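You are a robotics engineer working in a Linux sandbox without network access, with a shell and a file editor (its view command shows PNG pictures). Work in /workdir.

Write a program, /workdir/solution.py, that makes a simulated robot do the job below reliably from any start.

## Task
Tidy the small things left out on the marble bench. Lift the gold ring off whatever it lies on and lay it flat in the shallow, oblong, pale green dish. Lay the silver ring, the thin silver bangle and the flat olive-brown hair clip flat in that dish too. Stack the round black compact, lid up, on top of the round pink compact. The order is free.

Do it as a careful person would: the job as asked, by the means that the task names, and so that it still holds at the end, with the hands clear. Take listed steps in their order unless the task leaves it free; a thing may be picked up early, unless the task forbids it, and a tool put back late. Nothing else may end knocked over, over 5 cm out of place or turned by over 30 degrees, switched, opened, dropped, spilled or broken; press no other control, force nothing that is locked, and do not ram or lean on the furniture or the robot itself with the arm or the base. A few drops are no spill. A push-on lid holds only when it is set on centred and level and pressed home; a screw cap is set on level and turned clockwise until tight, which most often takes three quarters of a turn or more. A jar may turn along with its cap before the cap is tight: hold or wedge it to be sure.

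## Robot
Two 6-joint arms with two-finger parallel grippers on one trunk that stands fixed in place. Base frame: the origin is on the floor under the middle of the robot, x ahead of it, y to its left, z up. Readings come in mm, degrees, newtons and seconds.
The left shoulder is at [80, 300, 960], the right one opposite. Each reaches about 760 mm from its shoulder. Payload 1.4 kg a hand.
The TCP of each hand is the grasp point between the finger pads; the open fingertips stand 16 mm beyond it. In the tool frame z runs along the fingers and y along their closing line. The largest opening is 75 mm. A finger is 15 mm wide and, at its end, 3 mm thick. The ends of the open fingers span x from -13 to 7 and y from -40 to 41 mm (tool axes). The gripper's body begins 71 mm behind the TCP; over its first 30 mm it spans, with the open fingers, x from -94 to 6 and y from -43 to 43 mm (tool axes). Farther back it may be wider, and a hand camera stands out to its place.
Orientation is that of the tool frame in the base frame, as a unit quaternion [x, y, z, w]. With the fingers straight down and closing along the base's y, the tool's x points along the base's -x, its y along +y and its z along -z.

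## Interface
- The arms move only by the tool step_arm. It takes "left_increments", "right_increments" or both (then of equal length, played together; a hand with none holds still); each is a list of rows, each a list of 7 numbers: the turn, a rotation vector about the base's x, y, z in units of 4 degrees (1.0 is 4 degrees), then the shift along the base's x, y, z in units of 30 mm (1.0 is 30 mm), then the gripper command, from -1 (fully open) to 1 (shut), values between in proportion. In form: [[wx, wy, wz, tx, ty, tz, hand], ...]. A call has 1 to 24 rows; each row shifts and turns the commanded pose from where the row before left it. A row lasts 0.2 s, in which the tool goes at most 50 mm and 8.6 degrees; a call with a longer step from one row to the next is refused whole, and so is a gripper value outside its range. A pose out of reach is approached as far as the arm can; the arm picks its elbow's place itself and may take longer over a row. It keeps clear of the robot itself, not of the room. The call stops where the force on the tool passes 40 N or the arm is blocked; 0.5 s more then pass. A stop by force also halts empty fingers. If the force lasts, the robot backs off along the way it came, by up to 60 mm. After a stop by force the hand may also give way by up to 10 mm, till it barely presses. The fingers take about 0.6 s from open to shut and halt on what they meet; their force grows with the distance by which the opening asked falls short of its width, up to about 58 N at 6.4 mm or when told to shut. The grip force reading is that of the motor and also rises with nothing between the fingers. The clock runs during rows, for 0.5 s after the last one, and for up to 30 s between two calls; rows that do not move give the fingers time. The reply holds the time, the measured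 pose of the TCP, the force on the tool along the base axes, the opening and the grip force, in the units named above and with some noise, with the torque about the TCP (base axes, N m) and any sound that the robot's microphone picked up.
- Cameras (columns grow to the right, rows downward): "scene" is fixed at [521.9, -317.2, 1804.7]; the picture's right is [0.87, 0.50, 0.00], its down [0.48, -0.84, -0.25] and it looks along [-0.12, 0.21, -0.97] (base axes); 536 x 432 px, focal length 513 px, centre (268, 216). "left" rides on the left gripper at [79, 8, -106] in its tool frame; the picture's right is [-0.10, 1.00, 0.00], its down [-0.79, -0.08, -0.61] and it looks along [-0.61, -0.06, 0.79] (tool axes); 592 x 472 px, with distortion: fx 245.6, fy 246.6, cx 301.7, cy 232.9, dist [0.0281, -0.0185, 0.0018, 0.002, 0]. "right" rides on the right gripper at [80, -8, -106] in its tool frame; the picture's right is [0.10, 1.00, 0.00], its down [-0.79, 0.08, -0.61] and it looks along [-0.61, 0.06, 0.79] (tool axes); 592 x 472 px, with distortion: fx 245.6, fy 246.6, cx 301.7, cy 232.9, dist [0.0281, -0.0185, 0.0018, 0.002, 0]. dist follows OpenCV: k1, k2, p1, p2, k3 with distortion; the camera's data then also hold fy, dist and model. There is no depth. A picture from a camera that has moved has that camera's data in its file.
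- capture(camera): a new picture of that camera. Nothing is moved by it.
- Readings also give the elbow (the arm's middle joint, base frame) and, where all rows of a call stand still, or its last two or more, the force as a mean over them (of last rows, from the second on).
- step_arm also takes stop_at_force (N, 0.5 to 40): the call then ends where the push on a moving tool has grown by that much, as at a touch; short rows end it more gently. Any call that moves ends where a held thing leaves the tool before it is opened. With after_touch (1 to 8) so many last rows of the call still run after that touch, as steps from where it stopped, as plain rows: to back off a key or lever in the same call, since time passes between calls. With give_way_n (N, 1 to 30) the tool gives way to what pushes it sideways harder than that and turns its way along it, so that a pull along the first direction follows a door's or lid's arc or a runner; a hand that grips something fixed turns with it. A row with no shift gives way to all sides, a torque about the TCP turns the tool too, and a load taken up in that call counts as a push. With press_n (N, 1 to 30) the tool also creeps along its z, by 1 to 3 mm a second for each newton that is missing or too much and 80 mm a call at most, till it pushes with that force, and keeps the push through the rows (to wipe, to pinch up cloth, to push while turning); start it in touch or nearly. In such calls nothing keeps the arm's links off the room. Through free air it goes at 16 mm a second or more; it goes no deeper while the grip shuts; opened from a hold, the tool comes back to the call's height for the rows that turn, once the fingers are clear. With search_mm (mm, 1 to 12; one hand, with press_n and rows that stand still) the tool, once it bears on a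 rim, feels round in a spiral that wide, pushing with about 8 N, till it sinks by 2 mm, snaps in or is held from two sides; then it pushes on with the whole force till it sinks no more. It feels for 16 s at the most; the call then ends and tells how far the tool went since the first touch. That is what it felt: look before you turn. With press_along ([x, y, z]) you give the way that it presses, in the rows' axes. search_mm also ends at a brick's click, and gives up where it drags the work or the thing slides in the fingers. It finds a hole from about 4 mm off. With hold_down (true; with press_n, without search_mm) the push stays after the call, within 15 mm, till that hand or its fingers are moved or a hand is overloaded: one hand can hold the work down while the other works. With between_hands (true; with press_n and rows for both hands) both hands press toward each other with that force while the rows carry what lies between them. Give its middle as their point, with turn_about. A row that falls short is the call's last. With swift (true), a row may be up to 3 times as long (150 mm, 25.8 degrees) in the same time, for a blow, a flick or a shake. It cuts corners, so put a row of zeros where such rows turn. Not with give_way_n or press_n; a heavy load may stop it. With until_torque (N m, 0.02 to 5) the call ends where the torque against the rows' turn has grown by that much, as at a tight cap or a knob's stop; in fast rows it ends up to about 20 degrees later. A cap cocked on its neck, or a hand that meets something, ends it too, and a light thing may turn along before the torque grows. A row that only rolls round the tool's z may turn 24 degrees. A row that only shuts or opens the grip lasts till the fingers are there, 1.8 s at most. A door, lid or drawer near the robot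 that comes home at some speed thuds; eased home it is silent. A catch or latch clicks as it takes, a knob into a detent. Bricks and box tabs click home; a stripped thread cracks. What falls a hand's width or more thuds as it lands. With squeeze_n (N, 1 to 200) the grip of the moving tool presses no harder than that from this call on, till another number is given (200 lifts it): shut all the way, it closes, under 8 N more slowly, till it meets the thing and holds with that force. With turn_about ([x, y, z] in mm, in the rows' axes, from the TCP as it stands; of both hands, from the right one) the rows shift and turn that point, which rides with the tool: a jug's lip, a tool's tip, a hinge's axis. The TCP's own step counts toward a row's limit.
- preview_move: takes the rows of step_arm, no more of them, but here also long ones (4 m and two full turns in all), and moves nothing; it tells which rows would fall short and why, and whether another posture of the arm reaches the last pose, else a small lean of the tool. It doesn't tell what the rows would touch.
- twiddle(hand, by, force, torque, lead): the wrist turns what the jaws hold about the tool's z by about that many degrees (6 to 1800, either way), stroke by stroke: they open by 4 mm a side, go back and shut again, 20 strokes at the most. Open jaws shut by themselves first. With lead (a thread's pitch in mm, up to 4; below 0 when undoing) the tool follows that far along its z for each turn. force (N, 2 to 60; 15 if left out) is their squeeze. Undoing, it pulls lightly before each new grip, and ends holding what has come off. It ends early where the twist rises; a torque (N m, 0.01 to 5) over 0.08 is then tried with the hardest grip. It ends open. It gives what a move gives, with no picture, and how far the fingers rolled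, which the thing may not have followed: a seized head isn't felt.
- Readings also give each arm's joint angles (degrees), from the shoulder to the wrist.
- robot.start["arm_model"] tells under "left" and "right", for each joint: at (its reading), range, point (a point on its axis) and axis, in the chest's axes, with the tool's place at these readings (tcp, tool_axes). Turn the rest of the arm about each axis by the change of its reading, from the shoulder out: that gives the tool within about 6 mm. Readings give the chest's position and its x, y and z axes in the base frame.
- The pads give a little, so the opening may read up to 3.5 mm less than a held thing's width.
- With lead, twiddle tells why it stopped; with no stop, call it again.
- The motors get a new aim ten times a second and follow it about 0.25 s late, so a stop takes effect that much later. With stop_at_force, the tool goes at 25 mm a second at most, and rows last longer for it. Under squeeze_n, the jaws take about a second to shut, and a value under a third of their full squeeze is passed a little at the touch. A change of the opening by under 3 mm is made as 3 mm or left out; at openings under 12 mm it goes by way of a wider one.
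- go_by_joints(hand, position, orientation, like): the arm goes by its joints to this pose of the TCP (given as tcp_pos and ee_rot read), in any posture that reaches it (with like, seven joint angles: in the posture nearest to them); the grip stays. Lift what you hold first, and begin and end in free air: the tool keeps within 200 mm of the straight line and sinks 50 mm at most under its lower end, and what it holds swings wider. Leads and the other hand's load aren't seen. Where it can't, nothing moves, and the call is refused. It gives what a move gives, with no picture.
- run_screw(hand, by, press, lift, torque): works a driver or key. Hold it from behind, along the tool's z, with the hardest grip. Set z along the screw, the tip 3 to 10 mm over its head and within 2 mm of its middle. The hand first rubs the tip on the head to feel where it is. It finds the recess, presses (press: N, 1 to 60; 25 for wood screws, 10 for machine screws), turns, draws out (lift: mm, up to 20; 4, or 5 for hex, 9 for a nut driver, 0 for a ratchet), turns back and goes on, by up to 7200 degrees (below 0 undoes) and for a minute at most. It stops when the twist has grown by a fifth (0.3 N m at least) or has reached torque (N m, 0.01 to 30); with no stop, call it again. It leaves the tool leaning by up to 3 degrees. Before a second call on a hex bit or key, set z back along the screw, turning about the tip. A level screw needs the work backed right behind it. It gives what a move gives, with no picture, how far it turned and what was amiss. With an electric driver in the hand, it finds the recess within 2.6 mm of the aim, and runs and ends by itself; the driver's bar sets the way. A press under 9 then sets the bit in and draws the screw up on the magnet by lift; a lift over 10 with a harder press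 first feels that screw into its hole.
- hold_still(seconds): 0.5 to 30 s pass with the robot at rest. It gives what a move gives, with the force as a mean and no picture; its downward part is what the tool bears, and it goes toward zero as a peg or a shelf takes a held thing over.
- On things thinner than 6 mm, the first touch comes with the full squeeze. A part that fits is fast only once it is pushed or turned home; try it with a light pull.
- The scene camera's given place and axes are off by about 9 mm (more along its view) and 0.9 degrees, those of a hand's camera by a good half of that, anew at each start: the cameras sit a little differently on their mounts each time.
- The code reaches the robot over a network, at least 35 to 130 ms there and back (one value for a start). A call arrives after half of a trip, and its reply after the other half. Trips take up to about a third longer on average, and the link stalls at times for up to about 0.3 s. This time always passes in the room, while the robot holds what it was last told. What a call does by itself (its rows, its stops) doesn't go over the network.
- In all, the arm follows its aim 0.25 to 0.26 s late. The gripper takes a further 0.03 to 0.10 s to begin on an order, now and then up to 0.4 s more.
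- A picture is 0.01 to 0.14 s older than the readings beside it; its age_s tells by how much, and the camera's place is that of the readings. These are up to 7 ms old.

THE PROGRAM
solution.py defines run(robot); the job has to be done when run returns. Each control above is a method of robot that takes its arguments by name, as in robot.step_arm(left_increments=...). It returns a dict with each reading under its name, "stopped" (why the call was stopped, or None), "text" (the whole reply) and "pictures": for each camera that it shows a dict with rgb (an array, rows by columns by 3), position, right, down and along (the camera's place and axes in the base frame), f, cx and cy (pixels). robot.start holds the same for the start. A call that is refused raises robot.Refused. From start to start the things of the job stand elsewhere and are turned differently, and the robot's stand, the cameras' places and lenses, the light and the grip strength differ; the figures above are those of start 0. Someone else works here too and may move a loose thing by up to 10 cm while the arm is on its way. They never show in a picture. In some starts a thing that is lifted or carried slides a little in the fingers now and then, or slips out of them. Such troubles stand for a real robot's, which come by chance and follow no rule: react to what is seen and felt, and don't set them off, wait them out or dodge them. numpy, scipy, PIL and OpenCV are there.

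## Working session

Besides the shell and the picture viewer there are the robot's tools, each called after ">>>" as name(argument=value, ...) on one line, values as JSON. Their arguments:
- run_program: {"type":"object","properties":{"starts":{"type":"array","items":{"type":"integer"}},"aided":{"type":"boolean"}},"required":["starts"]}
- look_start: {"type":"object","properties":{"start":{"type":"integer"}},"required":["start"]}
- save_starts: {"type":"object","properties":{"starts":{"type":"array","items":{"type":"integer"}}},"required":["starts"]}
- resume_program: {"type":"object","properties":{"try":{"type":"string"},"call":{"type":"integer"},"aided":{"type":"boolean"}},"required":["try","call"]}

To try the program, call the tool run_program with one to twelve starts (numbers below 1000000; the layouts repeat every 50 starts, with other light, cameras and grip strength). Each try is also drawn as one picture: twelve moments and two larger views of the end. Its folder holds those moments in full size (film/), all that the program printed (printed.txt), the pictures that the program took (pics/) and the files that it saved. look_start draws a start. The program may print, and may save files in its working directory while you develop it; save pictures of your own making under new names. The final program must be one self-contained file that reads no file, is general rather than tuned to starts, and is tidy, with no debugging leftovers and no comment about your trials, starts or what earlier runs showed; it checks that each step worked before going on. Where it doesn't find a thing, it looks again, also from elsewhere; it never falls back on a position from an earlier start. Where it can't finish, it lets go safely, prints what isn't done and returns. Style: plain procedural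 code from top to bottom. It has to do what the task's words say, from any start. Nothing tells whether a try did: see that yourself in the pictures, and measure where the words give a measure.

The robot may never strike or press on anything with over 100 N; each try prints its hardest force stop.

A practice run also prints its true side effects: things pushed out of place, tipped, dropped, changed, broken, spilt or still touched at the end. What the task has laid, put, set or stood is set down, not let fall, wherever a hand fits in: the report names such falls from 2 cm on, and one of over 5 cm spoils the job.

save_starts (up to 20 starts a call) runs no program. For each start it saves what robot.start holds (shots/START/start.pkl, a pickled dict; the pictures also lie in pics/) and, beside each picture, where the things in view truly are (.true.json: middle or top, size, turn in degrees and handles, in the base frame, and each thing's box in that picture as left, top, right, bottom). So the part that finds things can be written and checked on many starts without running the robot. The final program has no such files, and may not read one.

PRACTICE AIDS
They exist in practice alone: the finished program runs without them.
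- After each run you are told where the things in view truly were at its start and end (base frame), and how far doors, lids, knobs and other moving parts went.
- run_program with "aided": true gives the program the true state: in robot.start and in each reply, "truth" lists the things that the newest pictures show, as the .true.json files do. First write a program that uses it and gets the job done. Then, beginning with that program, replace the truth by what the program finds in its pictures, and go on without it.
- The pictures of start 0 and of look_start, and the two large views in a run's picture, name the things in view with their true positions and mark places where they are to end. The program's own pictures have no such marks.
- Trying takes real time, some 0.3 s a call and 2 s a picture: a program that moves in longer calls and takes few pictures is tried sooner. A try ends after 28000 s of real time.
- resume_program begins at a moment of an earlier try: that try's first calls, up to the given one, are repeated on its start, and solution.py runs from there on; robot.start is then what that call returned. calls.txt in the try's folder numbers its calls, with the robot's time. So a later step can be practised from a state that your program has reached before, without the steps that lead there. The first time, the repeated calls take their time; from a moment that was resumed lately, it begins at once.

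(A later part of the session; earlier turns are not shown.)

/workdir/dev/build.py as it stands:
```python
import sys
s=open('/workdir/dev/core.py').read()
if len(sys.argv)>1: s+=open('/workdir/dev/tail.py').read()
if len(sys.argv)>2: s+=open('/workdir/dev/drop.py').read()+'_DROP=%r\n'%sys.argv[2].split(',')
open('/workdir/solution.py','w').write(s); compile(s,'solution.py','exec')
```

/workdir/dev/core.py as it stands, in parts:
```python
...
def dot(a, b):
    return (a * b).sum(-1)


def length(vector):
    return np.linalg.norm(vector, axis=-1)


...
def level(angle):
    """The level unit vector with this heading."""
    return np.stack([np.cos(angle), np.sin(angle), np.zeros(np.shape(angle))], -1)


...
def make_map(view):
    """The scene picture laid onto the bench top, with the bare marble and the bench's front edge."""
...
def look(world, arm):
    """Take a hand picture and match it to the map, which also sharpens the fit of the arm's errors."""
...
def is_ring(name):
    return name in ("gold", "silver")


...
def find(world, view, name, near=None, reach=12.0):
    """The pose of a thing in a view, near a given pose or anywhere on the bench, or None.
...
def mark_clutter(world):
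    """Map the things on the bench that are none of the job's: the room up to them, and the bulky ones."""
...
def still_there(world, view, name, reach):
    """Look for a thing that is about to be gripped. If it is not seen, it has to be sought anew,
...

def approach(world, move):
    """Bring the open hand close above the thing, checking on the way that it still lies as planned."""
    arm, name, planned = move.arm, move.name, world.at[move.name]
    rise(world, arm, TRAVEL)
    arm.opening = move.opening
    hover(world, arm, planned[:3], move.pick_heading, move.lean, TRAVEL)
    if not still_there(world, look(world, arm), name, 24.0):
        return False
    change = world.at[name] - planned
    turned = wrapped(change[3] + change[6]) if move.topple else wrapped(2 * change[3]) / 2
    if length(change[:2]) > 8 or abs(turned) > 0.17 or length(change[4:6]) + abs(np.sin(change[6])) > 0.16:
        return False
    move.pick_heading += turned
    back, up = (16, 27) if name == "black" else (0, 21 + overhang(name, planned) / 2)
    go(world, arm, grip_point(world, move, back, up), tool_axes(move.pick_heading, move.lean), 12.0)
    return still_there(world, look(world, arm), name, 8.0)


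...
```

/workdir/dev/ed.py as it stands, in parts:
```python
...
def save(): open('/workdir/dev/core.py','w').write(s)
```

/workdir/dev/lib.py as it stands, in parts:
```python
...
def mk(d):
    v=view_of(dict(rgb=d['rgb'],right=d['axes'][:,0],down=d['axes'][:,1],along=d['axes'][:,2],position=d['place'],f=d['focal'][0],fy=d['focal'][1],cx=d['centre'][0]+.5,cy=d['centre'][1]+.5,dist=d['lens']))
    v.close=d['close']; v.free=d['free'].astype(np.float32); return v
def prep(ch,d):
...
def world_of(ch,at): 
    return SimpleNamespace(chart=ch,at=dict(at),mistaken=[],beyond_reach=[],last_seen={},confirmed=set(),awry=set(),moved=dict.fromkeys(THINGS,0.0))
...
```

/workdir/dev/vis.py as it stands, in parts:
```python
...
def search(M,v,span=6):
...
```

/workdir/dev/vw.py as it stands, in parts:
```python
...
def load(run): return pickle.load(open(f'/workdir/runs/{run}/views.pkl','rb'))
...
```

View /tmp/a.png

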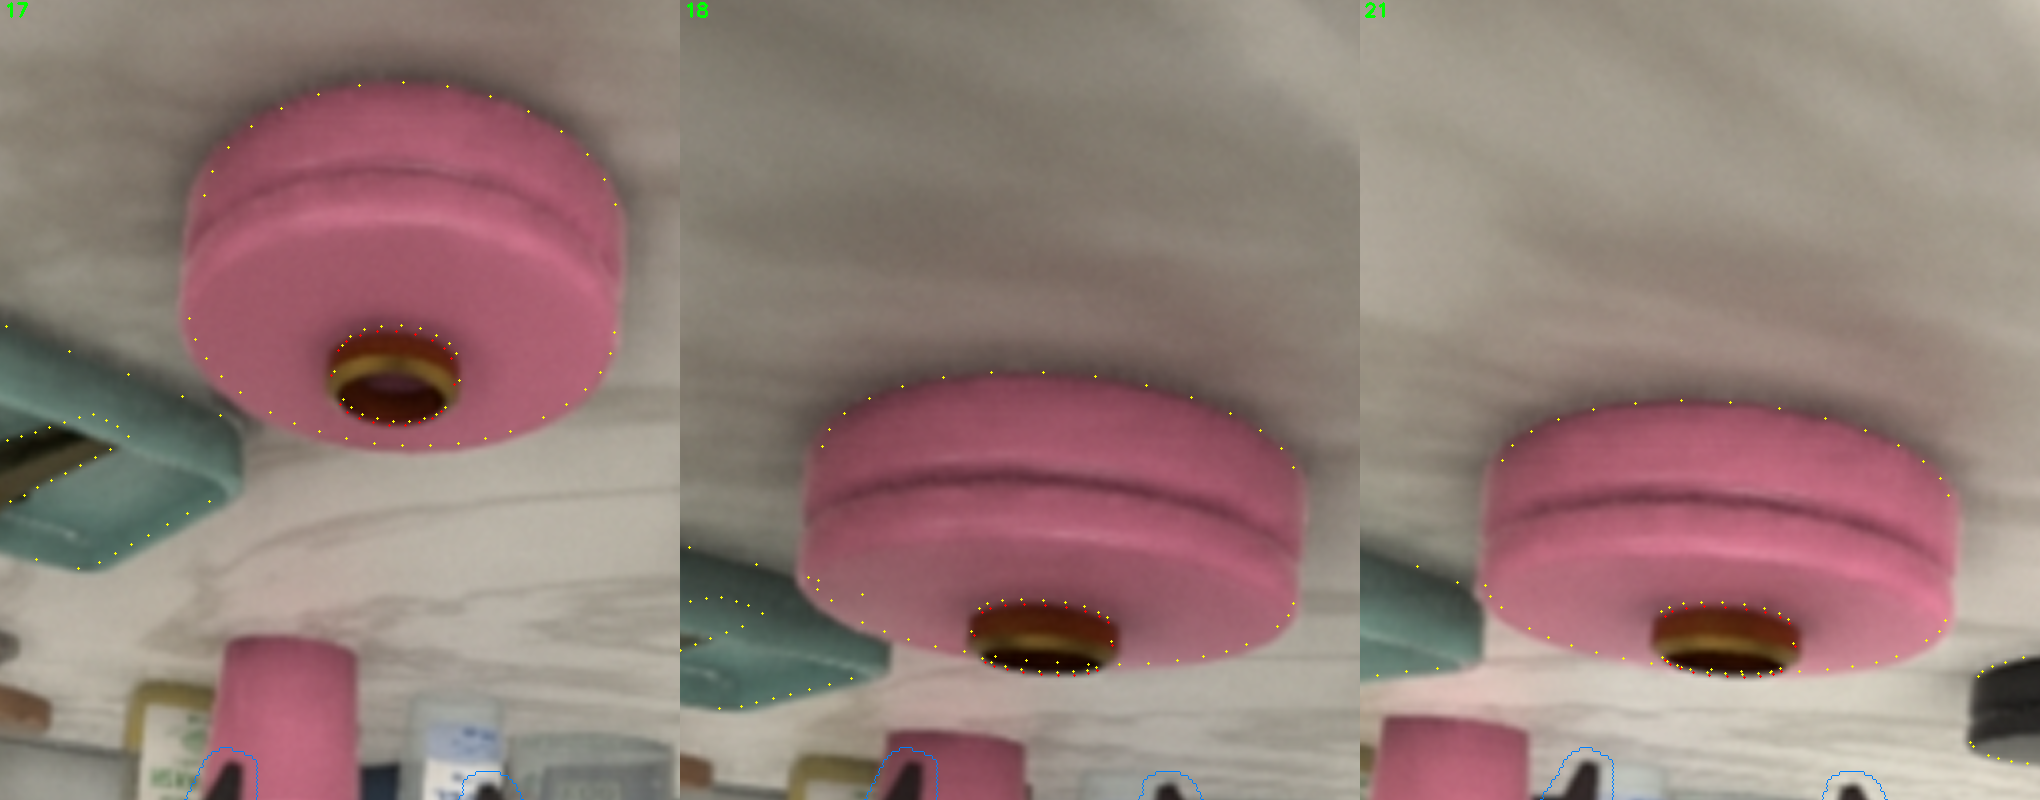

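```bash
cd /workdir/dev && cat > rc.py <<'EOF'
# two-view range correction of ring picks, judged against the pink's centre (gold's first pick only) and the pink's slide
from lib import *; import re,os
out=[]
for p in sorted(glob.glob('/workdir/runs/0[23]*_start*/trace.txt')):
    run=p.split('/')[-2]
    if int(run[:3]) not in (23,27,28,32,33,37): continue
    L=open(p).read().split('\n'); cur=None
    for l in L:
        m=re.search(r'PLAN gold (\w+) cost (\S+) lean (\d+) w (\S+) in (\S+) pick (-?\d+)',l)
        if m: cur=dict(lean=int(m[3]),h=np.radians(int(m[6])),v=[]); continue
        if cur is None: continue
        m=re.search(r'find gold v(\d+) \[',l)
        if m: cur['v'].append(int(m[1]))
        m=re.search(r'touch (\S+) miss fwd (\S+)',l)
        if m: cur['touch'],cur['fwd']=float(m[1]),float(m[2])
        m=re.search(r' c(\d+) PICK gold (\w+)',l)
        if m: cur['ok']=m[2]; cur['call']=int(m[1]); break
    if not cur or 'ok' not in cur or len(cur['v'])!=2: continue
    D=load(run); ch=make_map(mk({**D['views'][0],'free':np.ones_like(D['views'][0]['free'])}))
    d1,d2=(D['views'][k] for k in cur['v']); g=[[r for n,near,r in d['finds'] if n=='gold'][0] for d in (d1,d2)]
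    T=lambda T,n:[np.array(t['centre']) for t in T if t['name']==n]
    tg=T(d2['truth'],'gold ring'); tp=T(d2['truth'],'powder compact')
    if not tg or not tp: continue
    tp=min(tp,key=lambda c:length((c-tg[0])[:2]))
    if length((tp-tg[0])[:2])>25 or g[1][2]<860: continue
    w=world_of(ch,d1['at']); mark_clutter(w); pk=find(w,prep(ch,d1),'pink',w.at['pink'],8.0)
    if pk is None: continue
    ref=pk[:2]+(tg[0]-tp)[:2]; u=level(cur['h'])[:2]
    runs=[(q[:2]-d['place'][:2])/(d['place'][2]-q[2]) for q,d in zip(g,(d1,d2))]
    dl=runs[1]-runs[0]; h=np.clip(dl@(g[1]-g[0])[:2]/(dl@dl+0.36),-1.5,1.5); c=g[1][:2]-h*runs[1]
    later=[min(T(t,'powder compact'),key=lambda c:length(c-tp)) for n,k,r,t in D['calls'][cur['call']:cur['call']+12] if t and T(t,'powder compact')]
    later=[x for x in later if length(x-tp)<20]
    slide=(later[-1]-tp)[:2]@u if later else np.nan
    out.append((cur['lean'],(g[0][:2]-ref)@u,(g[1][:2]-ref)@u,(c-ref)@u,h,cur['touch'],cur['fwd'],slide))
    if cur['lean']>=46 or cur['ok']!='True': print(run,cur['ok'],np.round(out[-1],1))
out=np.array(out); np.save('/tmp/rc.npy',out)
print('cols: first view, last view, corrected, h, touch, fwd, pink slide')
for lo,hi in ((0,28),(29,37),(38,43),(44,52)):
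    R=out[(out[:,0]>=lo)&(out[:,0]<=hi)]
    if len(R): print(lo,hi,len(R),*['%5.1f±%.1f'%(np.nanmean(R[:,k]),np.nanstd(R[:,k])) for k in range(1,8)])
ok=np.isfinite(out[:,7]); print('corr fwd/slide',np.corrcoef(out[ok,6],out[ok,7])[0,1],'corr h/touch',np.corrcoef(out[:,4],out[:,5])[0,1])
EOF
timeout 560 python3 rc.py
```

```text
023_start106 False [33.   0.5  0.6  0.5  0.   3.8 -0.8  2.2]
023_start119 True [52.  -2.1 -3.  -1.5 -0.4  1.4 -2.3  0. ]
027_start154 True [52.  -0.7 -1.8  0.2 -0.5  1.  -2.6  0. ]
028_start162 True [46.  -0.2 -0.  -0.2  0.1  0.8 -2.1  0. ]
028_start164 True [52.   0.1  0.6 -0.3  0.2  1.5 -1.6  0. ]
033_start11004 True [49.   0.1 -0.3  0.4 -0.2  1.3 -1.5  0. ]
037_start43 False [52.   2.2  4.6  0.4  1.1  2.9 -1.9  0. ]
cols: first view, last view, corrected, h, touch, fwd, pink slide
0 28 4   0.1±0.3  -0.2±0.4   0.1±0.3  -0.2±0.2   2.7±0.5  -1.0±1.0   0.4±0.4
29 37 16   0.0±0.3  -0.2±0.6   0.1±0.3  -0.2±0.2   2.2±0.7  -1.9±0.9   1.4±0.9
38 43 35   0.3±0.5   0.5±0.8   0.2±0.4   0.1±0.3   2.1±0.7  -1.9±1.0   1.2±1.0
44 52 6  -0.1±1.3   0.0±2.4  -0.2±0.6   0.0±0.5   1.5±0.7  -2.0±0.4   0.0±0.0
corr fwd/slide -0.6310326594461522 corr h/touch 0.4022407637973985
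```

```bash
cd /workdir && python3 - <<'EOF'
p='dev/core.py'; s=open(p).read()
old_head='''def approach(world, move):
    """Bring the open hand close above the thing, checking on the way that it still lies as planned."""
'''
new_head='''def cross_sights(high_view, high_pose, low_view, low_pose):
    """A thing's pose from a steep and a shallow sight of it. A small error in its height shifts it
    far along the shallow line of sight, so that error is taken from where the two lines cross."""
    steep, shallow = ((pose[:2] - view.place[:2]) / (view.place[2] - pose[2])
                      for view, pose in ((high_view, high_pose), (low_view, low_pose)))
    apart = shallow - steep
    higher = dot(apart, (low_pose - high_pose)[:2]) / (dot(apart, apart) + 0.36)
    return low_pose - np.r_[np.clip(higher, -1.5, 1.5) * shallow, np.zeros(5)]


'''+old_head
assert s.count(old_head)==1; s=s.replace(old_head,new_head)
old='''    if not still_there(world, look(world, arm), name, 24.0):
        return False
    change = world.at[name] - planned
'''
new='''    high_view = look(world, arm)
    if not still_there(world, high_view, name, 24.0):
        return False
    high_pose, change = world.at[name], world.at[name] - planned
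'''
assert s.count(old)==1; s=s.replace(old,new)
old='''    return still_there(world, look(world, arm), name, 8.0)
'''
new='''    low_view = look(world, arm)
    if not still_there(world, low_view, name, 8.0):
        return False
    if is_ring(name):
        world.at[name] = cross_sights(high_view, high_pose, low_view, world.at[name])
    return True
'''
assert s.count(old)==1; s=s.replace(old,new)
open(p,'w').write(s)
EOF
diff bak/final.py dev/core.py; cp dev/core.py bak/core16.py; python3 dev/build.py dev; grep -lE 'PLAN (gold|silver) \w+ cost \S+ lean (49|52)' runs/0[23]*/trace.txt | sed 's/.*start//; s/.trace.txt//' | awk '{print $1%50}' | sort -n | uniq | tr '\n' ' '; echo; for r in runs/029* runs/034* runs/035*; do python3 - $r <<'EOF'
import sys,json,glob,numpy as np
r=sys.argv[1]; m=0
for f in glob.glob(r+'/pics/*_[lr]*.json'):
    j=json.load(open(f))
    if 'position' in j and j['position'][2]<915: m+=1
print(r.split('start')[1]+':'+str(m),end=' ')
EOF
done
```

```text
1417a1418,1427
> def cross_sights(high_view, high_pose, low_view, low_pose):
>     """A thing's pose from a steep and a shallow sight of it. A small error in its height shifts it
>     far along the shallow line of sight, so that error is taken from where the two lines cross."""
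>     steep, shallow = ((pose[:2] - view.place[:2]) / (view.place[2] - pose[2])
>                       for view, pose in ((high_view, high_pose), (low_view, low_pose)))
>     apart = shallow - steep
>     higher = dot(apart, (low_pose - high_pose)[:2]) / (dot(apart, apart) + 0.36)
>     return low_pose - np.r_[np.clip(higher, -1.5, 1.5) * shallow, np.zeros(5)]
> 
> 
1424c1434,1435
<     if not still_there(world, look(world, arm), name, 24.0):
---
>     high_view = look(world, arm)
>     if not still_there(world, high_view, name, 24.0):
1426c1437
<     change = world.at[name] - planned
---
>     high_pose, change = world.at[name], world.at[name] - planned
1433c1444,1449
<     return still_there(world, look(world, arm), name, 8.0)
---
>     low_view = look(world, arm)
>     if not still_there(world, low_view, name, 8.0):
>         return False
>     if is_ring(name):
>         world.at[name] = cross_sights(high_view, high_pose, low_view, world.at[name])
>     return True
4 8 13 14 19 43 
20:1 21:1 22:0 23:0 24:1 25:1 26:3 27:1 28:0 29:0 30:0 31:1 32:0 33:1 34:1 35:1 36:1 37:2 38:0 39:1 40:1 41:1 42:0 43:7 44:0 45:1 46:0 47:0 48:1 49:0 
```

>>> run_program(starts=[43,93,143,41,91,119,154,164,108,113,126,87], aided=true)

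```text
start 43: the program ran to its end; ended at 319 s after 197 calls; force stops 0; side effects: none; picture: runs/038_start43/film.png
truly, at the start (base frame, mm): gold ring middle [550.0, 30.0, 871.0], turned -90.0 degrees; jewellery dish top [665.0, -30.0, 854.0], turned -90.0 degrees; silver ring middle [540.0, -40.0, 853.0], turned -164.0 degrees; bangle middle [589.0, -243.0, 854.0], turned -13.0 degrees; hair clip middle [630.0, 252.0, 854.0], turned -44.0 degrees; powder compact middle [532.0, 165.0, 855.0], turned -159.0 degrees; powder compact middle [550.0, 30.0, 855.0], turned -90.0 degrees; compact lid middle [532.0, 165.0, 865.0], turned to -0.0 degrees (shut 0.0, open 115.0); compact lid middle [550.0, 30.0, 865.0], turned to -0.0 degrees (shut 0.0, open 115.0); jewellery dish middle [665.0, -30.0, 858.0], turned -90.0 degrees; hair clip jaw middle [632.0, 250.0, 857.0], turned to -0.0 degrees (shut 0.0, open 28.0); sponge middle [820.0, -260.0, 866.0]
truly, at the end (base frame, mm): gold ring middle [636.0, -12.0, 857.0], turned -92.0 degrees; jewellery dish top [665.0, -30.0, 854.0], turned -90.0 degrees; silver ring middle [662.0, -44.0, 857.0], turned -168.0 degrees; bangle middle [664.0, -44.0, 858.0], turned 5.0 degrees; hair clip middle [660.0, 8.0, 858.0], turned -17.0 degrees; powder compact middle [549.0, 29.0, 873.0], turned -172.0 degrees; powder compact middle [550.0, 30.0, 855.0], turned -90.0 degrees
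truly, parts that move: compact lid turns from 0 (shut) to 115 (open) degrees: -0 at the start, -0 to -0 on the way, -0 at the end; compact lid turns from 0 (shut) to 115 (open) degrees: -0 at the start, -0 to -0 on the way, -0 at the end; hair clip jaw turns from 0 (shut) to 28 (open) degrees: -0 at the start, -0 to -0 on the way, -0 at the end; compact lid turns from 0 (shut) to 115 (open) degrees: -0 at the start, -0 to -0 on the way, -0 at the end; Sunday lid turns from 0 (shut) to 120 (open) degrees: -0 at the start, -0 to -0 on the way, -0 at the end; Saturday lid turns from 0 (shut) to 120 (open) degrees: -0 at the start, -0 to -0 on the way, -0 at the end; hand wash bottle pump slides from 0 (shut) to 12 (open) mm: -0 at the start, -0 to -0 on the way, -0 at the end; electric toothbrush button slides from 0 (shut) to 2 (open) mm: -0 at the start, -0 to -0 on the way, -0 at the end
All five things are in their places.

start 93: the program ran to its end; ended at 292 s after 176 calls; force stops 0; side effects: none; picture: runs/038_start93/film.png
truly, at the start (base frame, mm): gold ring middle [550.0, 30.0, 871.0], turned -90.0 degrees; jewellery dish top [665.0, -30.0, 854.0], turned -90.0 degrees; silver ring middle [540.0, -40.0, 853.0], turned -164.0 degrees; bangle middle [589.0, -243.0, 854.0], turned -13.0 degrees; hair clip middle [630.0, 252.0, 854.0], turned -44.0 degrees; powder compact middle [532.0, 165.0, 855.0], turned -159.0 degrees; powder compact middle [550.0, 30.0, 855.0], turned -90.0 degrees; compact lid middle [532.0, 165.0, 865.0], turned to -0.0 degrees (shut 0.0, open 115.0); compact lid middle [550.0, 30.0, 865.0], turned to -0.0 degrees (shut 0.0, open 115.0); hair clip jaw middle [632.0, 250.0, 857.0], turned to -0.0 degrees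 (shut 0.0, open 28.0)
truly, at the end (base frame, mm): gold ring middle [640.0, -7.0, 857.0], turned -106.0 degrees; jewellery dish top [665.0, -30.0, 854.0], turned -90.0 degrees; silver ring middle [662.0, -53.0, 857.0], turned -169.0 degrees; bangle middle [665.0, -54.0, 858.0], turned 4.0 degrees; hair clip middle [661.0, 9.0, 858.0], turned -30.0 degrees; powder compact middle [550.0, 27.0, 873.0], turned -172.0 degrees; powder compact middle [550.0, 30.0, 855.0], turned -90.0 degrees
truly, parts that move: compact lid turns from 0 (shut) to 115 (open) degrees: -0 at the start, -0 to -0 on the way, -0 at the end; compact lid turns from 0 (shut) to 115 (open) degrees: -0 at the start, -0 to -0 on the way, -0 at the end; hair clip jaw turns from 0 (shut) to 28 (open) degrees: -0 at the start, -0 to -0 on the way, -0 at the end; Sunday lid turns from 0 (shut) to 120 (open) degrees: -0 at the start, -0 to -0 on the way, -0 at the end; hand wash bottle pump slides from 0 (shut) to 12 (open) mm: -0 at the start, -0 to -0 on the way, -0 at the end; compact lid turns from 0 (shut) to 115 (open) degrees: -0 at the start, -0 to -0 on the way, -0 at the end; compact lid turns from 0 (shut) to 115 (open) degrees: 0 at the start, 0 to 0 on the way, 0 at the end; compact lid turns from 0 (shut) to 115 (open) degrees: 0 at the start, 0 to 0 on the way, 0 at the end
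All five things are in their places.

start 143: the program ran to its end; ended at 294 s after 184 calls; force stops 0; side effects: none; picture: runs/038_start143/film.png
truly, at the start (base frame, mm): gold ring middle [550.0, 30.0, 871.0], turned -90.0 degrees; jewellery dish top [665.0, -30.0, 854.0], turned -90.0 degrees; silver ring middle [540.0, -40.0, 853.0], turned -164.0 degrees; bangle middle [589.0, -243.0, 854.0], turned -13.0 degrees; hair clip middle [630.0, 252.0, 854.0], turned -44.0 degrees; powder compact middle [532.0, 165.0, 855.0], turned -159.0 degrees; powder compact middle [550.0, 30.0, 855.0], turned -90.0 degrees; compact lid middle [532.0, 165.0, 865.0], turned to -0.0 degrees (shut 0.0, open 115.0); compact lid middle [550.0, 30.0, 865.0], turned to -0.0 degrees (shut 0.0, open 115.0); hair clip jaw middle [632.0, 250.0, 857.0], turned to -0.0 degrees (shut 0.0, open 28.0)
truly, at the end (base frame, mm): gold ring middle [642.0, -7.0, 857.0], turned -97.0 degrees; jewellery dish top [665.0, -30.0, 854.0], turned -90.0 degrees; silver ring middle [663.0, -53.0, 857.0], turned -169.0 degrees; bangle middle [667.0, -61.0, 858.0], turned 2.0 degrees; hair clip middle [662.0, 9.0, 858.0], turned -25.0 degrees; powder compact middle [548.0, 29.0, 873.0], turned 178.0 degrees; powder compact middle [550.0, 30.0, 855.0], turned -90.0 degrees
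truly, parts that move: compact lid turns from 0 (shut) to 115 (open) degrees: -0 at the start, -0 to -0 on the way, -0 at the end; compact lid turns from 0 (shut) to 115 (open) degrees: -0 at the start, -0 to -0 on the way, -0 at the end; hair clip jaw turns from 0 (shut) to 28 (open) degrees: -0 at the start, -0 to -0 on the way, -0 at the end; Sunday lid turns from 0 (shut) to 120 (open) degrees: -0 at the start, -0 to -0 on the way, -0 at the end; hand wash bottle pump slides from 0 (shut) to 12 (open) mm: -0 at the start, -0 to -0 on the way, -0 at the end; compact lid turns from 0 (shut) to 115 (open) degrees: -0 at the start, -0 to -0 on the way, -0 at the end; compact lid turns from 0 (shut) to 115 (open) degrees: -0 at the start, -0 to -0 on the way, -0 at the end; compact lid turns from 0 (shut) to 115 (open) degrees: 0 at the start, 0 to 0 on the way, 0 at the end
All five things are in their places.

start 41: the program ran to its end; ended at 287 s after 171 calls; force stops 0; side effects: none; picture: runs/038_start41/film.png
truly, at the start (base frame, mm): gold ring middle [450.0, 30.0, 871.0], turned -90.0 degrees; jewellery dish top [565.0, -30.0, 854.0], turned -90.0 degrees; silver ring middle [483.0, -149.0, 853.0], turned -75.0 degrees; bangle middle [571.0, -288.0, 854.0], turned -174.0 degrees; hair clip middle [481.0, 215.0, 854.0], turned -70.0 degrees; powder compact middle [558.0, 107.0, 855.0], turned -9.0 degrees; powder compact middle [450.0, 30.0, 855.0], turned -90.0 degrees; compact lid middle [450.0, 30.0, 865.0], turned to -0.0 degrees (shut 0.0, open 115.0); hair clip jaw middle [482.0, 212.0, 857.0], turned to -0.0 degrees (shut 0.0, open 28.0); compact lid middle [558.0, 107.0, 865.0], turned to -0.0 degrees (shut 0.0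, open 115.0); jewellery dish middle [565.0, -30.0, 858.0], turned -90.0 degrees
truly, at the end (base frame, mm): gold ring middle [547.0, -11.0, 857.0], turned -133.0 degrees; jewellery dish top [565.0, -30.0, 854.0], turned -90.0 degrees; silver ring middle [574.0, -56.0, 857.0], turned -70.0 degrees; bangle middle [567.0, -55.0, 858.0], turned -131.0 degrees; hair clip middle [557.0, 15.0, 858.0], turned 0.0 degrees; powder compact middle [450.0, 24.0, 873.0], turned -23.0 degrees; powder compact middle [450.0, 27.0, 855.0], turned -90.0 degrees; Sunday lid middle [497.0, 596.0, 876.0], turned to -0.0 degrees (shut 0.0, open 120.0); Saturday lid middle [497.0, 631.0, 876.0], turned to -0.0 degrees (shut 0.0, open 120.0); Friday lid middle [497.0, 665.0, 876.0], turned to -0.0 degrees (shut 0.0, open 120.0); weekly pill organiser middle [500.0, 700.0, 862.0], turned -90.0 degrees
truly, parts that move: compact lid turns from 0 (shut) to 115 (open) degrees: -0 at the start, -0 to -0 on the way, -0 at the end; hair clip jaw turns from 0 (shut) to 28 (open) degrees: -0 at the start, -0 to -0 on the way, -0 at the end; compact lid turns from 0 (shut) to 115 (open) degrees: -0 at the start, -0 to -0 on the way, -0 at the end; Sunday lid turns from 0 (shut) to 120 (open) degrees: -0 at the start, -0 to -0 on the way, -0 at the end; Saturday lid turns from 0 (shut) to 120 (open) degrees: -0 at the start, -0 to -0 on the way, -0 at the end; Friday lid turns from 0 (shut) to 120 (open) degrees: -0 at the start, -0 to -0 on the way, -0 at the end; hand wash bottle pump slides from 0 (shut) to 12 (open) mm: -0 at the start, -0 to -0 on the way, -0 at the end; compact lid turns from 0 (shut) to 115 (open) degrees: -0 at the start, -0 to -0 on the way, -0 at the end
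All five things are in their places.

start 91: the program ran to its end; ended at 289 s after 182 calls; force stops 0; side effects: none; picture: runs/038_start91/film.png
truly, at the start (base frame, mm): gold ring middle [450.0, 30.0, 871.0], turned -90.0 degrees; jewellery dish top [565.0, -30.0, 854.0], turned -90.0 degrees; silver ring middle [483.0, -149.0, 853.0], turned -75.0 degrees; bangle middle [571.0, -288.0, 854.0], turned -174.0 degrees; hair clip middle [481.0, 215.0, 854.0], turned -70.0 degrees; powder compact middle [558.0, 107.0, 855.0], turned -9.0 degrees; powder compact middle [450.0, 30.0, 855.0], turned -90.0 degrees; compact lid middle [450.0, 30.0, 865.0], turned to -0.0 degrees (shut 0.0, open 115.0); hair clip jaw middle [482.0, 213.0, 857.0], turned to -0.0 degrees (shut 0.0, open 28.0); compact lid middle [558.0, 107.0, 865.0], turned to -0.0 degrees (shut 0.0, open 115.0); jewellery dish middle [565.0, -30.0, 858.0], turned -90.0 degrees
truly, at the end (base frame, mm): gold ring middle [551.0, -7.0, 857.0], turned -133.0 degrees; jewellery dish top [565.0, -30.0, 854.0], turned -90.0 degrees; silver ring middle [561.0, -58.0, 857.0], turned -70.0 degrees; bangle middle [565.0, -56.0, 858.0], turned -134.0 degrees; hair clip middle [559.0, 17.0, 858.0], turned 3.0 degrees; powder compact middle [447.0, 28.0, 873.0], turned -33.0 degrees; powder compact middle [450.0, 28.0, 855.0], turned -90.0 degrees
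truly, parts that move: compact lid turns from 0 (shut) to 115 (open) degrees: -0 at the start, -0 to -0 on the way, -0 at the end; hair clip jaw turns from 0 (shut) to 28 (open) degrees: -0 at the start, -0 to -0 on the way, -0 at the end; compact lid turns from 0 (shut) to 115 (open) degrees: -0 at the start, -0 to -0 on the way, -0 at the end; Sunday lid turns from 0 (shut) to 120 (open) degrees: -0 at the start, -0 to -0 on the way, -0 at the end; Saturday lid turns from 0 (shut) to 120 (open) degrees: -0 at the start, -0 to -0 on the way, -0 at the end; Friday lid turns from 0 (shut) to 120 (open) degrees: -0 at the start, -0 to -0 on the way, -0 at the end; compact lid turns from 0 (shut) to 115 (open) degrees: -0 at the start, -0 to -0 on the way, -0 at the end; Thursday lid turns from 0 (shut) to 120 (open) degrees: -0 at the start, -0 to -0 on the way, -0 at the end
All five things are in their places.

start 119: the program ran to its end; ended at 353 s after 222 calls; force stops 0; side effects: none; picture: runs/038_start119/film.png
truly, at the start (base frame, mm): gold ring middle [550.0, 130.0, 871.0], turned -90.0 degrees; jewellery dish top [665.0, 70.0, 854.0], turned -90.0 degrees; silver ring middle [495.0, -27.0, 853.0], turned -131.0 degrees; bangle middle [536.0, -186.0, 854.0], turned 32.0 degrees; hair clip middle [650.0, 330.0, 854.0], turned 142.0 degrees; powder compact middle [541.0, 233.0, 855.0], turned 41.0 degrees; powder compact middle [550.0, 130.0, 855.0], turned -90.0 degrees; compact lid middle [541.0, 233.0, 865.0], turned to -0.0 degrees (shut 0.0, open 115.0); compact lid middle [550.0, 130.0, 865.0], turned to -0.0 degrees (shut 0.0, open 115.0); dental drawer middle [667.0, -515.0, 697.0], slid to 0.0 (shut 0.0, open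 336.0); hair clip jaw middle [648.0, 332.0, 857.0], turned to -0.0 degrees (shut 0.0, open 28.0); jewellery dish middle [665.0, 70.0, 858.0], turned -90.0 degrees; sponge middle [820.0, -160.0, 866.0]
truly, at the end (base frame, mm): gold ring middle [695.0, 47.0, 857.0], turned -78.0 degrees; jewellery dish top [665.0, 70.0, 854.0], turned -90.0 degrees; silver ring middle [664.0, 99.0, 857.0], turned -104.0 degrees; bangle middle [664.0, 97.0, 858.0], turned 88.0 degrees; hair clip middle [662.0, 26.0, 858.0], turned 163.0 degrees; powder compact middle [553.0, 128.0, 873.0], turned 30.0 degrees; powder compact middle [550.0, 130.0, 855.0], turned -90.0 degrees
truly, parts that move: compact lid turns from 0 (shut) to 115 (open) degrees: -0 at the start, -0 to -0 on the way, -0 at the end; compact lid turns from 0 (shut) to 115 (open) degrees: -0 at the start, -0 to -0 on the way, -0 at the end; dental drawer slides from 0 (shut) to 336 (open) mm: 0 at the start, 0 to 0 on the way, 0 at the end; hair clip jaw turns from 0 (shut) to 28 (open) degrees: -0 at the start, -0 to -0 on the way, -0 at the end; compact lid turns from 0 (shut) to 115 (open) degrees: -0 at the start, -0 to -0 on the way, -0 at the end; hand wash bottle pump slides from 0 (shut) to 12 (open) mm: -0 at the start, -0 to -0 on the way, -0 at the end; body care cupboard door turns from 0 (shut) to 95 (open) degrees: 0 at the start, 0 to 0 on the way, 0 at the end; compact lid turns from 0 (shut) to 115 (open) degrees: -0 at the start, -0 to -0 on the way, -0 at the end
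All five things are in their places.

start 154: the program ran to its end; ended at 317 s after 195 calls; force stops 0; side effects: none; picture: runs/038_start154/film.png
truly, at the start (base frame, mm): gold ring middle [550.0, 30.0, 871.0], turned -90.0 degrees; jewellery dish top [665.0, -30.0, 854.0], turned -90.0 degrees; silver ring middle [581.0, -123.0, 853.0], turned 44.0 degrees; bangle middle [531.0, -220.0, 854.0], turned 86.0 degrees; hair clip middle [519.0, 107.0, 854.0], turned 151.0 degrees; powder compact middle [657.0, 204.0, 855.0], turned 128.0 degrees; powder compact middle [550.0, 30.0, 855.0], turned -90.0 degrees; hair clip jaw middle [517.0, 108.0, 857.0], turned to -0.0 degrees (shut 0.0, open 28.0); compact lid middle [550.0, 30.0, 865.0], turned to -0.0 degrees (shut 0.0, open 115.0); compact lid middle [657.0, 204.0, 865.0], turned to -0.0 degrees (shut 0.0, open 115.0)
truly, at the end (base frame, mm): gold ring middle [637.0, -4.0, 857.0], turned -157.0 degrees; jewellery dish top [665.0, -30.0, 854.0], turned -90.0 degrees; silver ring middle [662.0, -48.0, 857.0], turned 48.0 degrees; bangle middle [665.0, -49.0, 858.0], turned 95.0 degrees; hair clip middle [659.0, 16.0, 858.0], turned 162.0 degrees; powder compact middle [550.0, 28.0, 873.0], turned 108.0 degrees; powder compact middle [550.0, 30.0, 855.0], turned -90.0 degrees
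truly, parts that move: hair clip jaw turns from 0 (shut) to 28 (open) degrees: -0 at the start, -0 to -0 on the way, -0 at the end; compact lid turns from 0 (shut) to 115 (open) degrees: -0 at the start, -0 to -0 on the way, -0 at the end; compact lid turns from 0 (shut) to 115 (open) degrees: -0 at the start, -0 to -0 on the way, -0 at the end; compact lid turns from 0 (shut) to 115 (open) degrees: -0 at the start, -0 to -0 on the way, -0 at the end; Sunday lid turns from 0 (shut) to 120 (open) degrees: -0 at the start, -0 to -0 on the way, -0 at the end; Saturday lid turns from 0 (shut) to 120 (open) degrees: -0 at the start, -0 to -0 on the way, -0 at the end; hand wash bottle pump slides from 0 (shut) to 12 (open) mm: -0 at the start, -0 to -0 on the way, -0 at the end; body care cupboard door turns from 0 (shut) to 95 (open) degrees: 0 at the start, 0 to 0 on the way, 0 at the end
All five things are in their places.

start 164: the program ran to its end; ended at 315 s after 183 calls; force stops 0; side effects: none; picture: runs/038_start164/film.png
truly, at the start (base frame, mm): gold ring middle [550.0, 30.0, 871.0], turned -90.0 degrees; jewellery dish top [665.0, -30.0, 854.0], turned -90.0 degrees; silver ring middle [578.0, -129.0, 853.0], turned -173.0 degrees; bangle middle [646.0, -345.0, 854.0], turned 149.0 degrees; hair clip middle [525.0, 258.0, 854.0], turned -105.0 degrees; powder compact middle [663.0, 287.0, 855.0], turned 77.0 degrees; powder compact middle [550.0, 30.0, 855.0], turned -90.0 degrees; compact lid middle [550.0, 30.0, 865.0], turned to -0.0 degrees (shut 0.0, open 115.0); hair clip jaw middle [524.0, 255.0, 857.0], turned to -0.0 degrees (shut 0.0, open 28.0); jewellery dish middle [665.0, -30.0, 858.0], turned -90.0 degrees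; sponge middle [820.0, -260.0, 866.0]
truly, at the end (base frame, mm): gold ring middle [638.0, -5.0, 857.0], turned -106.0 degrees; jewellery dish top [665.0, -30.0, 854.0], turned -90.0 degrees; silver ring middle [659.0, -49.0, 857.0], turned -169.0 degrees; bangle middle [664.0, -49.0, 858.0], turned 176.0 degrees; hair clip middle [660.0, 13.0, 858.0], turned 155.0 degrees; powder compact middle [548.0, 30.0, 873.0], turned 48.0 degrees; powder compact middle [550.0, 30.0, 855.0], turned -90.0 degrees
truly, parts that move: compact lid turns from 0 (shut) to 115 (open) degrees: -0 at the start, -0 to -0 on the way, 0 at the end; hair clip jaw turns from 0 (shut) to 28 (open) degrees: -0 at the start, -0 to -0 on the way, -0 at the end; Sunday lid turns from 0 (shut) to 120 (open) degrees: -0 at the start, -0 to -0 on the way, -0 at the end; compact lid turns from 0 (shut) to 115 (open) degrees: -0 at the start, -0 to -0 on the way, -0 at the end; compact lid turns from 0 (shut) to 115 (open) degrees: -0 at the start, -0 to -0 on the way, -0 at the end; hand wash bottle pump slides from 0 (shut) to 12 (open) mm: -0 at the start, -0 to -0 on the way, -0 at the end; dental drawer slides from 0 (shut) to 336 (open) mm: 0 at the start, 0 to 0 on the way, 0 at the end; electric toothbrush button slides from 0 (shut) to 2 (open) mm: -0 at the start, -0 to -0 on the way, -0 at the end
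All five things are in their places.

start 108: the program ran to its end; ended at 303 s after 180 calls; force stops 0; side effects: none; picture: runs/038_start108/film.png
truly, at the start (base frame, mm): gold ring middle [450.0, 30.0, 871.0], turned -90.0 degrees; jewellery dish top [565.0, -30.0, 854.0], turned -90.0 degrees; silver ring middle [458.0, -182.0, 853.0], turned 64.0 degrees; bangle middle [601.0, -273.0, 854.0], turned 93.0 degrees; hair clip middle [449.0, 235.0, 854.0], turned -42.0 degrees; powder compact middle [561.0, 236.0, 855.0], turned 19.0 degrees; powder compact middle [450.0, 30.0, 855.0], turned -90.0 degrees; hair clip jaw middle [451.0, 233.0, 857.0], turned to -0.0 degrees (shut 0.0, open 28.0); compact lid middle [450.0, 30.0, 865.0], turned to -0.0 degrees (shut 0.0, open 115.0); compact lid middle [561.0, 236.0, 865.0], turned to -0.0 degrees (shut 0.0, open 115.0); jewellery dish middle [565.0, -30.0, 858.0], turned -90.0 degrees; mixing cup middle [700.0, 170.0, 885.0], turned -90.0 degrees; travel bottle cap middle [710.0, 280.0, 968.0], turned -80.0 degrees
truly, at the end (base frame, mm): gold ring middle [586.0, -13.0, 857.0], turned -95.0 degrees; jewellery dish top [565.0, -30.0, 854.0], turned -90.0 degrees; silver ring middle [564.0, -61.0, 857.0], turned 65.0 degrees; bangle middle [564.0, -58.0, 858.0], turned 131.0 degrees; hair clip middle [564.0, 17.0, 858.0], turned 1.0 degrees; powder compact middle [451.0, 31.0, 873.0], turned -9.0 degrees; powder compact middle [451.0, 32.0, 855.0], turned -90.0 degrees
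truly, parts that move: hair clip jaw turns from 0 (shut) to 28 (open) degrees: -0 at the start, -0 to -0 on the way, -0 at the end; compact lid turns from 0 (shut) to 115 (open) degrees: -0 at the start, -0 to -0 on the way, -0 at the end; compact lid turns from 0 (shut) to 115 (open) degrees: -0 at the start, -0 to -0 on the way, -0 at the end; compact lid turns from 0 (shut) to 115 (open) degrees: -0 at the start, -0 to -0 on the way, -0 at the end; Sunday lid turns from 0 (shut) to 120 (open) degrees: -0 at the start, -0 to -0 on the way, -0 at the end; Saturday lid turns from 0 (shut) to 120 (open) degrees: -0 at the start, -0 to -0 on the way, -0 at the end; Friday lid turns from 0 (shut) to 120 (open) degrees: -0 at the start, -0 to -0 on the way, -0 at the end; Thursday lid turns from 0 (shut) to 120 (open) degrees: -0 at the start, -0 to -0 on the way, -0 at the end
All five things are in their places.

start 113: the program ran to its end; ended at 275 s after 173 calls; force stops 0; side effects: none; picture: runs/038_start113/film.png
truly, at the start (base frame, mm): gold ring middle [450.0, 80.0, 871.0], turned -90.0 degrees; jewellery dish top [565.0, 20.0, 854.0], turned -90.0 degrees; silver ring middle [524.0, -139.0, 853.0], turned -90.0 degrees; bangle middle [601.0, -195.0, 854.0], turned 145.0 degrees; hair clip middle [473.0, 264.0, 854.0], turned 70.0 degrees; powder compact middle [555.0, 225.0, 855.0], turned 168.0 degrees; powder compact middle [450.0, 80.0, 855.0], turned -90.0 degrees; compact lid middle [450.0, 80.0, 865.0], turned to -0.0 degrees (shut 0.0, open 115.0); hair clip jaw middle [474.0, 266.0, 857.0], turned to -0.0 degrees (shut 0.0, open 28.0); sponge middle [720.0, -210.0, 866.0]; compact lid middle [555.0, 225.0, 865.0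], turned to -0.0 degrees (shut 0.0, open 115.0); jewellery dish middle [565.0, 20.0, 858.0], turned -90.0 degrees; dental drawer middle [567.0, -565.0, 697.0], slid to 0.0 (shut 0.0, open 336.0); face cloth middle [757.0, -392.0, 853.0], its own corners [[658.0, -288.0, 853.0], [652.0, -486.0, 853.0], [851.0, -492.0, 853.0], [857.0, -295.0, 853.0]], 100% lying open
truly, at the end (base frame, mm): gold ring middle [550.0, 38.0, 857.0], turned -136.0 degrees; jewellery dish top [565.0, 20.0, 854.0], turned -90.0 degrees; silver ring middle [568.0, -3.0, 857.0], turned -94.0 degrees; bangle middle [566.0, -6.0, 858.0], turned -171.0 degrees; hair clip middle [557.0, 65.0, 858.0], turned -8.0 degrees; powder compact middle [451.0, 79.0, 873.0], turned 148.0 degrees; powder compact middle [452.0, 80.0, 855.0], turned -89.0 degrees
truly, parts that move: compact lid turns from 0 (shut) to 115 (open) degrees: -0 at the start, -0 to -0 on the way, -0 at the end; hair clip jaw turns from 0 (shut) to 28 (open) degrees: -0 at the start, -0 to -0 on the way, -0 at the end; compact lid turns from 0 (shut) to 115 (open) degrees: -0 at the start, -0 to -0 on the way, -0 at the end; dental drawer slides from 0 (shut) to 336 (open) mm: 0 at the start, 0 to 0 on the way, 0 at the end; Sunday lid turns from 0 (shut) to 120 (open) degrees: -0 at the start, -0 to -0 on the way, -0 at the end; compact lid turns from 0 (shut) to 115 (open) degrees: -0 at the start, -0 to -0 on the way, -0 at the end; Saturday lid turns from 0 (shut) to 120 (open) degrees: -0 at the start, -0 to -0 on the way, -0 at the end; Friday lid turns from 0 (shut) to 120 (open) degrees: -0 at the start, -0 to -0 on the way, -0 at the end
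All five things are in their places.

start 126: the program ran to its end; ended at 309 s after 185 calls; force stops 0; side effects: none; picture: runs/038_start126/film.png
truly, at the start (base frame, mm): gold ring middle [450.0, -20.0, 871.0], turned -90.0 degrees; jewellery dish top [565.0, -80.0, 854.0], turned -90.0 degrees; silver ring middle [547.0, -193.0, 853.0], turned -28.0 degrees; bangle middle [536.0, -315.0, 854.0], turned -19.0 degrees; hair clip middle [411.0, 118.0, 854.0], turned 151.0 degrees; powder compact middle [513.0, 131.0, 855.0], turned 30.0 degrees; powder compact middle [450.0, -20.0, 855.0], turned -90.0 degrees; hair clip jaw middle [409.0, 119.0, 857.0], turned to -0.0 degrees (shut 0.0, open 28.0); compact lid middle [450.0, -20.0, 865.0], turned to -0.0 degrees (shut 0.0, open 115.0); compact lid middle [513.0, 131.0, 865.0], turned to -0.0 degrees (shut 0.0, open 115.0); Sunday lid middle [497.0, 546.0, 876.0], turned to -0.0 degrees (shut 0.0, open 120.0); jewellery dish middle [565.0, -80.0, 858.0], turned -90.0 degrees; Saturday lid middle [497.0, 581.0, 876.0], turned to -0.0 degrees (shut 0.0, open 120.0); Friday lid middle [497.0, 615.0, 876.0], turned to -0.0 degrees (shut 0.0, open 120.0); travel bottle cap middle [710.0, 230.0, 968.0], turned -80.0 degrees; Thursday lid middle [497.0, 650.0, 876.0], turned to -0.0 degrees (shut 0.0, open 120.0)
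truly, at the end (base frame, mm): gold ring middle [586.0, -67.0, 857.0], turned -72.0 degrees; jewellery dish top [565.0, -80.0, 854.0], turned -90.0 degrees; silver ring middle [563.0, -102.0, 857.0], turned -18.0 degrees; bangle middle [560.0, -104.0, 858.0], turned 23.0 degrees; hair clip middle [560.0, -32.0, 858.0], turned 176.0 degrees; powder compact middle [448.0, -22.0, 873.0], turned 11.0 degrees; powder compact middle [450.0, -20.0, 855.0], turned -90.0 degrees
truly, parts that move: hair clip jaw turns from 0 (shut) to 28 (open) degrees: -0 at the start, -0 to -0 on the way, -0 at the end; compact lid turns from 0 (shut) to 115 (open) degrees: -0 at the start, -0 to -0 on the way, -0 at the end; compact lid turns from 0 (shut) to 115 (open) degrees: -0 at the start, -0 to -0 on the way, -0 at the end; Sunday lid turns from 0 (shut) to 120 (open) degrees: -0 at the start, -0 to -0 on the way, -0 at the end; Saturday lid turns from 0 (shut) to 120 (open) degrees: -0 at the start, -0 to -0 on the way, -0 at the end; Friday lid turns from 0 (shut) to 120 (open) degrees: -0 at the start, -0 to -0 on the way, -0 at the end; Thursday lid turns from 0 (shut) to 120 (open) degrees: -0 at the start, -0 to -0 on the way, -0 at the end; compact lid turns from 0 (shut) to 115 (open) degrees: -0 at the start, -0 to -0 on the way, -0 at the end
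All five things are in their places.

start 87: the program ran to its end; ended at 271 s after 171 calls; force stops 0; side effects: none; picture: runs/038_start87/film.png
truly, at the start (base frame, mm): gold ring middle [450.0, 30.0, 871.0], turned -90.0 degrees; jewellery dish top [565.0, -30.0, 854.0], turned -90.0 degrees; silver ring middle [480.0, -132.0, 853.0], turned 24.0 degrees; bangle middle [456.0, -315.0, 854.0], turned 6.0 degrees; hair clip middle [585.0, 139.0, 854.0], turned -107.0 degrees; powder compact middle [495.0, 229.0, 855.0], turned -95.0 degrees; powder compact middle [450.0, 30.0, 855.0], turned -90.0 degrees; compact lid middle [495.0, 229.0, 865.0], turned to -0.0 degrees (shut 0.0, open 115.0); compact lid middle [450.0, 30.0, 865.0], turned to -0.0 degrees (shut 0.0, open 115.0); jewellery dish middle [565.0, -30.0, 858.0], turned -90.0 degrees; hair clip jaw middle [584.0, 136.0, 857.0], turned to -0.0 degrees (shut 0.0, open 28.0); Sunday lid middle [497.0, 596.0, 876.0], turned to -0.0 degrees (shut 0.0, open 120.0); travel bottle cap middle [710.0, 280.0, 968.0], turned -80.0 degrees; Saturday lid middle [497.0, 631.0, 876.0], turned to -0.0 degrees (shut 0.0, open 120.0); travel bottle middle [710.0, 280.0, 911.0], turned -80.0 degrees; Friday lid middle [497.0, 665.0, 876.0], turned to -0.0 degrees (shut 0.0, open 120.0)
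truly, at the end (base frame, mm): gold ring middle [589.0, -20.0, 857.0], turned -93.0 degrees; jewellery dish top [565.0, -30.0, 854.0], turned -90.0 degrees; silver ring middle [560.0, -57.0, 857.0], turned 27.0 degrees; bangle middle [558.0, -58.0, 858.0], turned 49.0 degrees; hair clip middle [566.0, 4.0, 858.0], turned -152.0 degrees; powder compact middle [449.0, 32.0, 873.0], turned -120.0 degrees; powder compact middle [450.0, 33.0, 855.0], turned -89.0 degrees
truly, parts that move: compact lid turns from 0 (shut) to 115 (open) degrees: -0 at the start, -0 to -0 on the way, -0 at the end; compact lid turns from 0 (shut) to 115 (open) degrees: -0 at the start, -0 to -0 on the way, -0 at the end; hair clip jaw turns from 0 (shut) to 28 (open) degrees: -0 at the start, -0 to -0 on the way, -0 at the end; Sunday lid turns from 0 (shut) to 120 (open) degrees: -0 at the start, -0 to -0 on the way, -0 at the end; Saturday lid turns from 0 (shut) to 120 (open) degrees: -0 at the start, -0 to -0 on the way, -0 at the end; Friday lid turns from 0 (shut) to 120 (open) degrees: -0 at the start, -0 to -0 on the way, -0 at the end; Thursday lid turns from 0 (shut) to 120 (open) degrees: -0 at the start, -0 to -0 on the way, -0 at the end; Wednesday lid turns from 0 (shut) to 120 (open) degrees: -0 at the start, -0 to -0 on the way, -0 at the end
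All five things are in their places.
```

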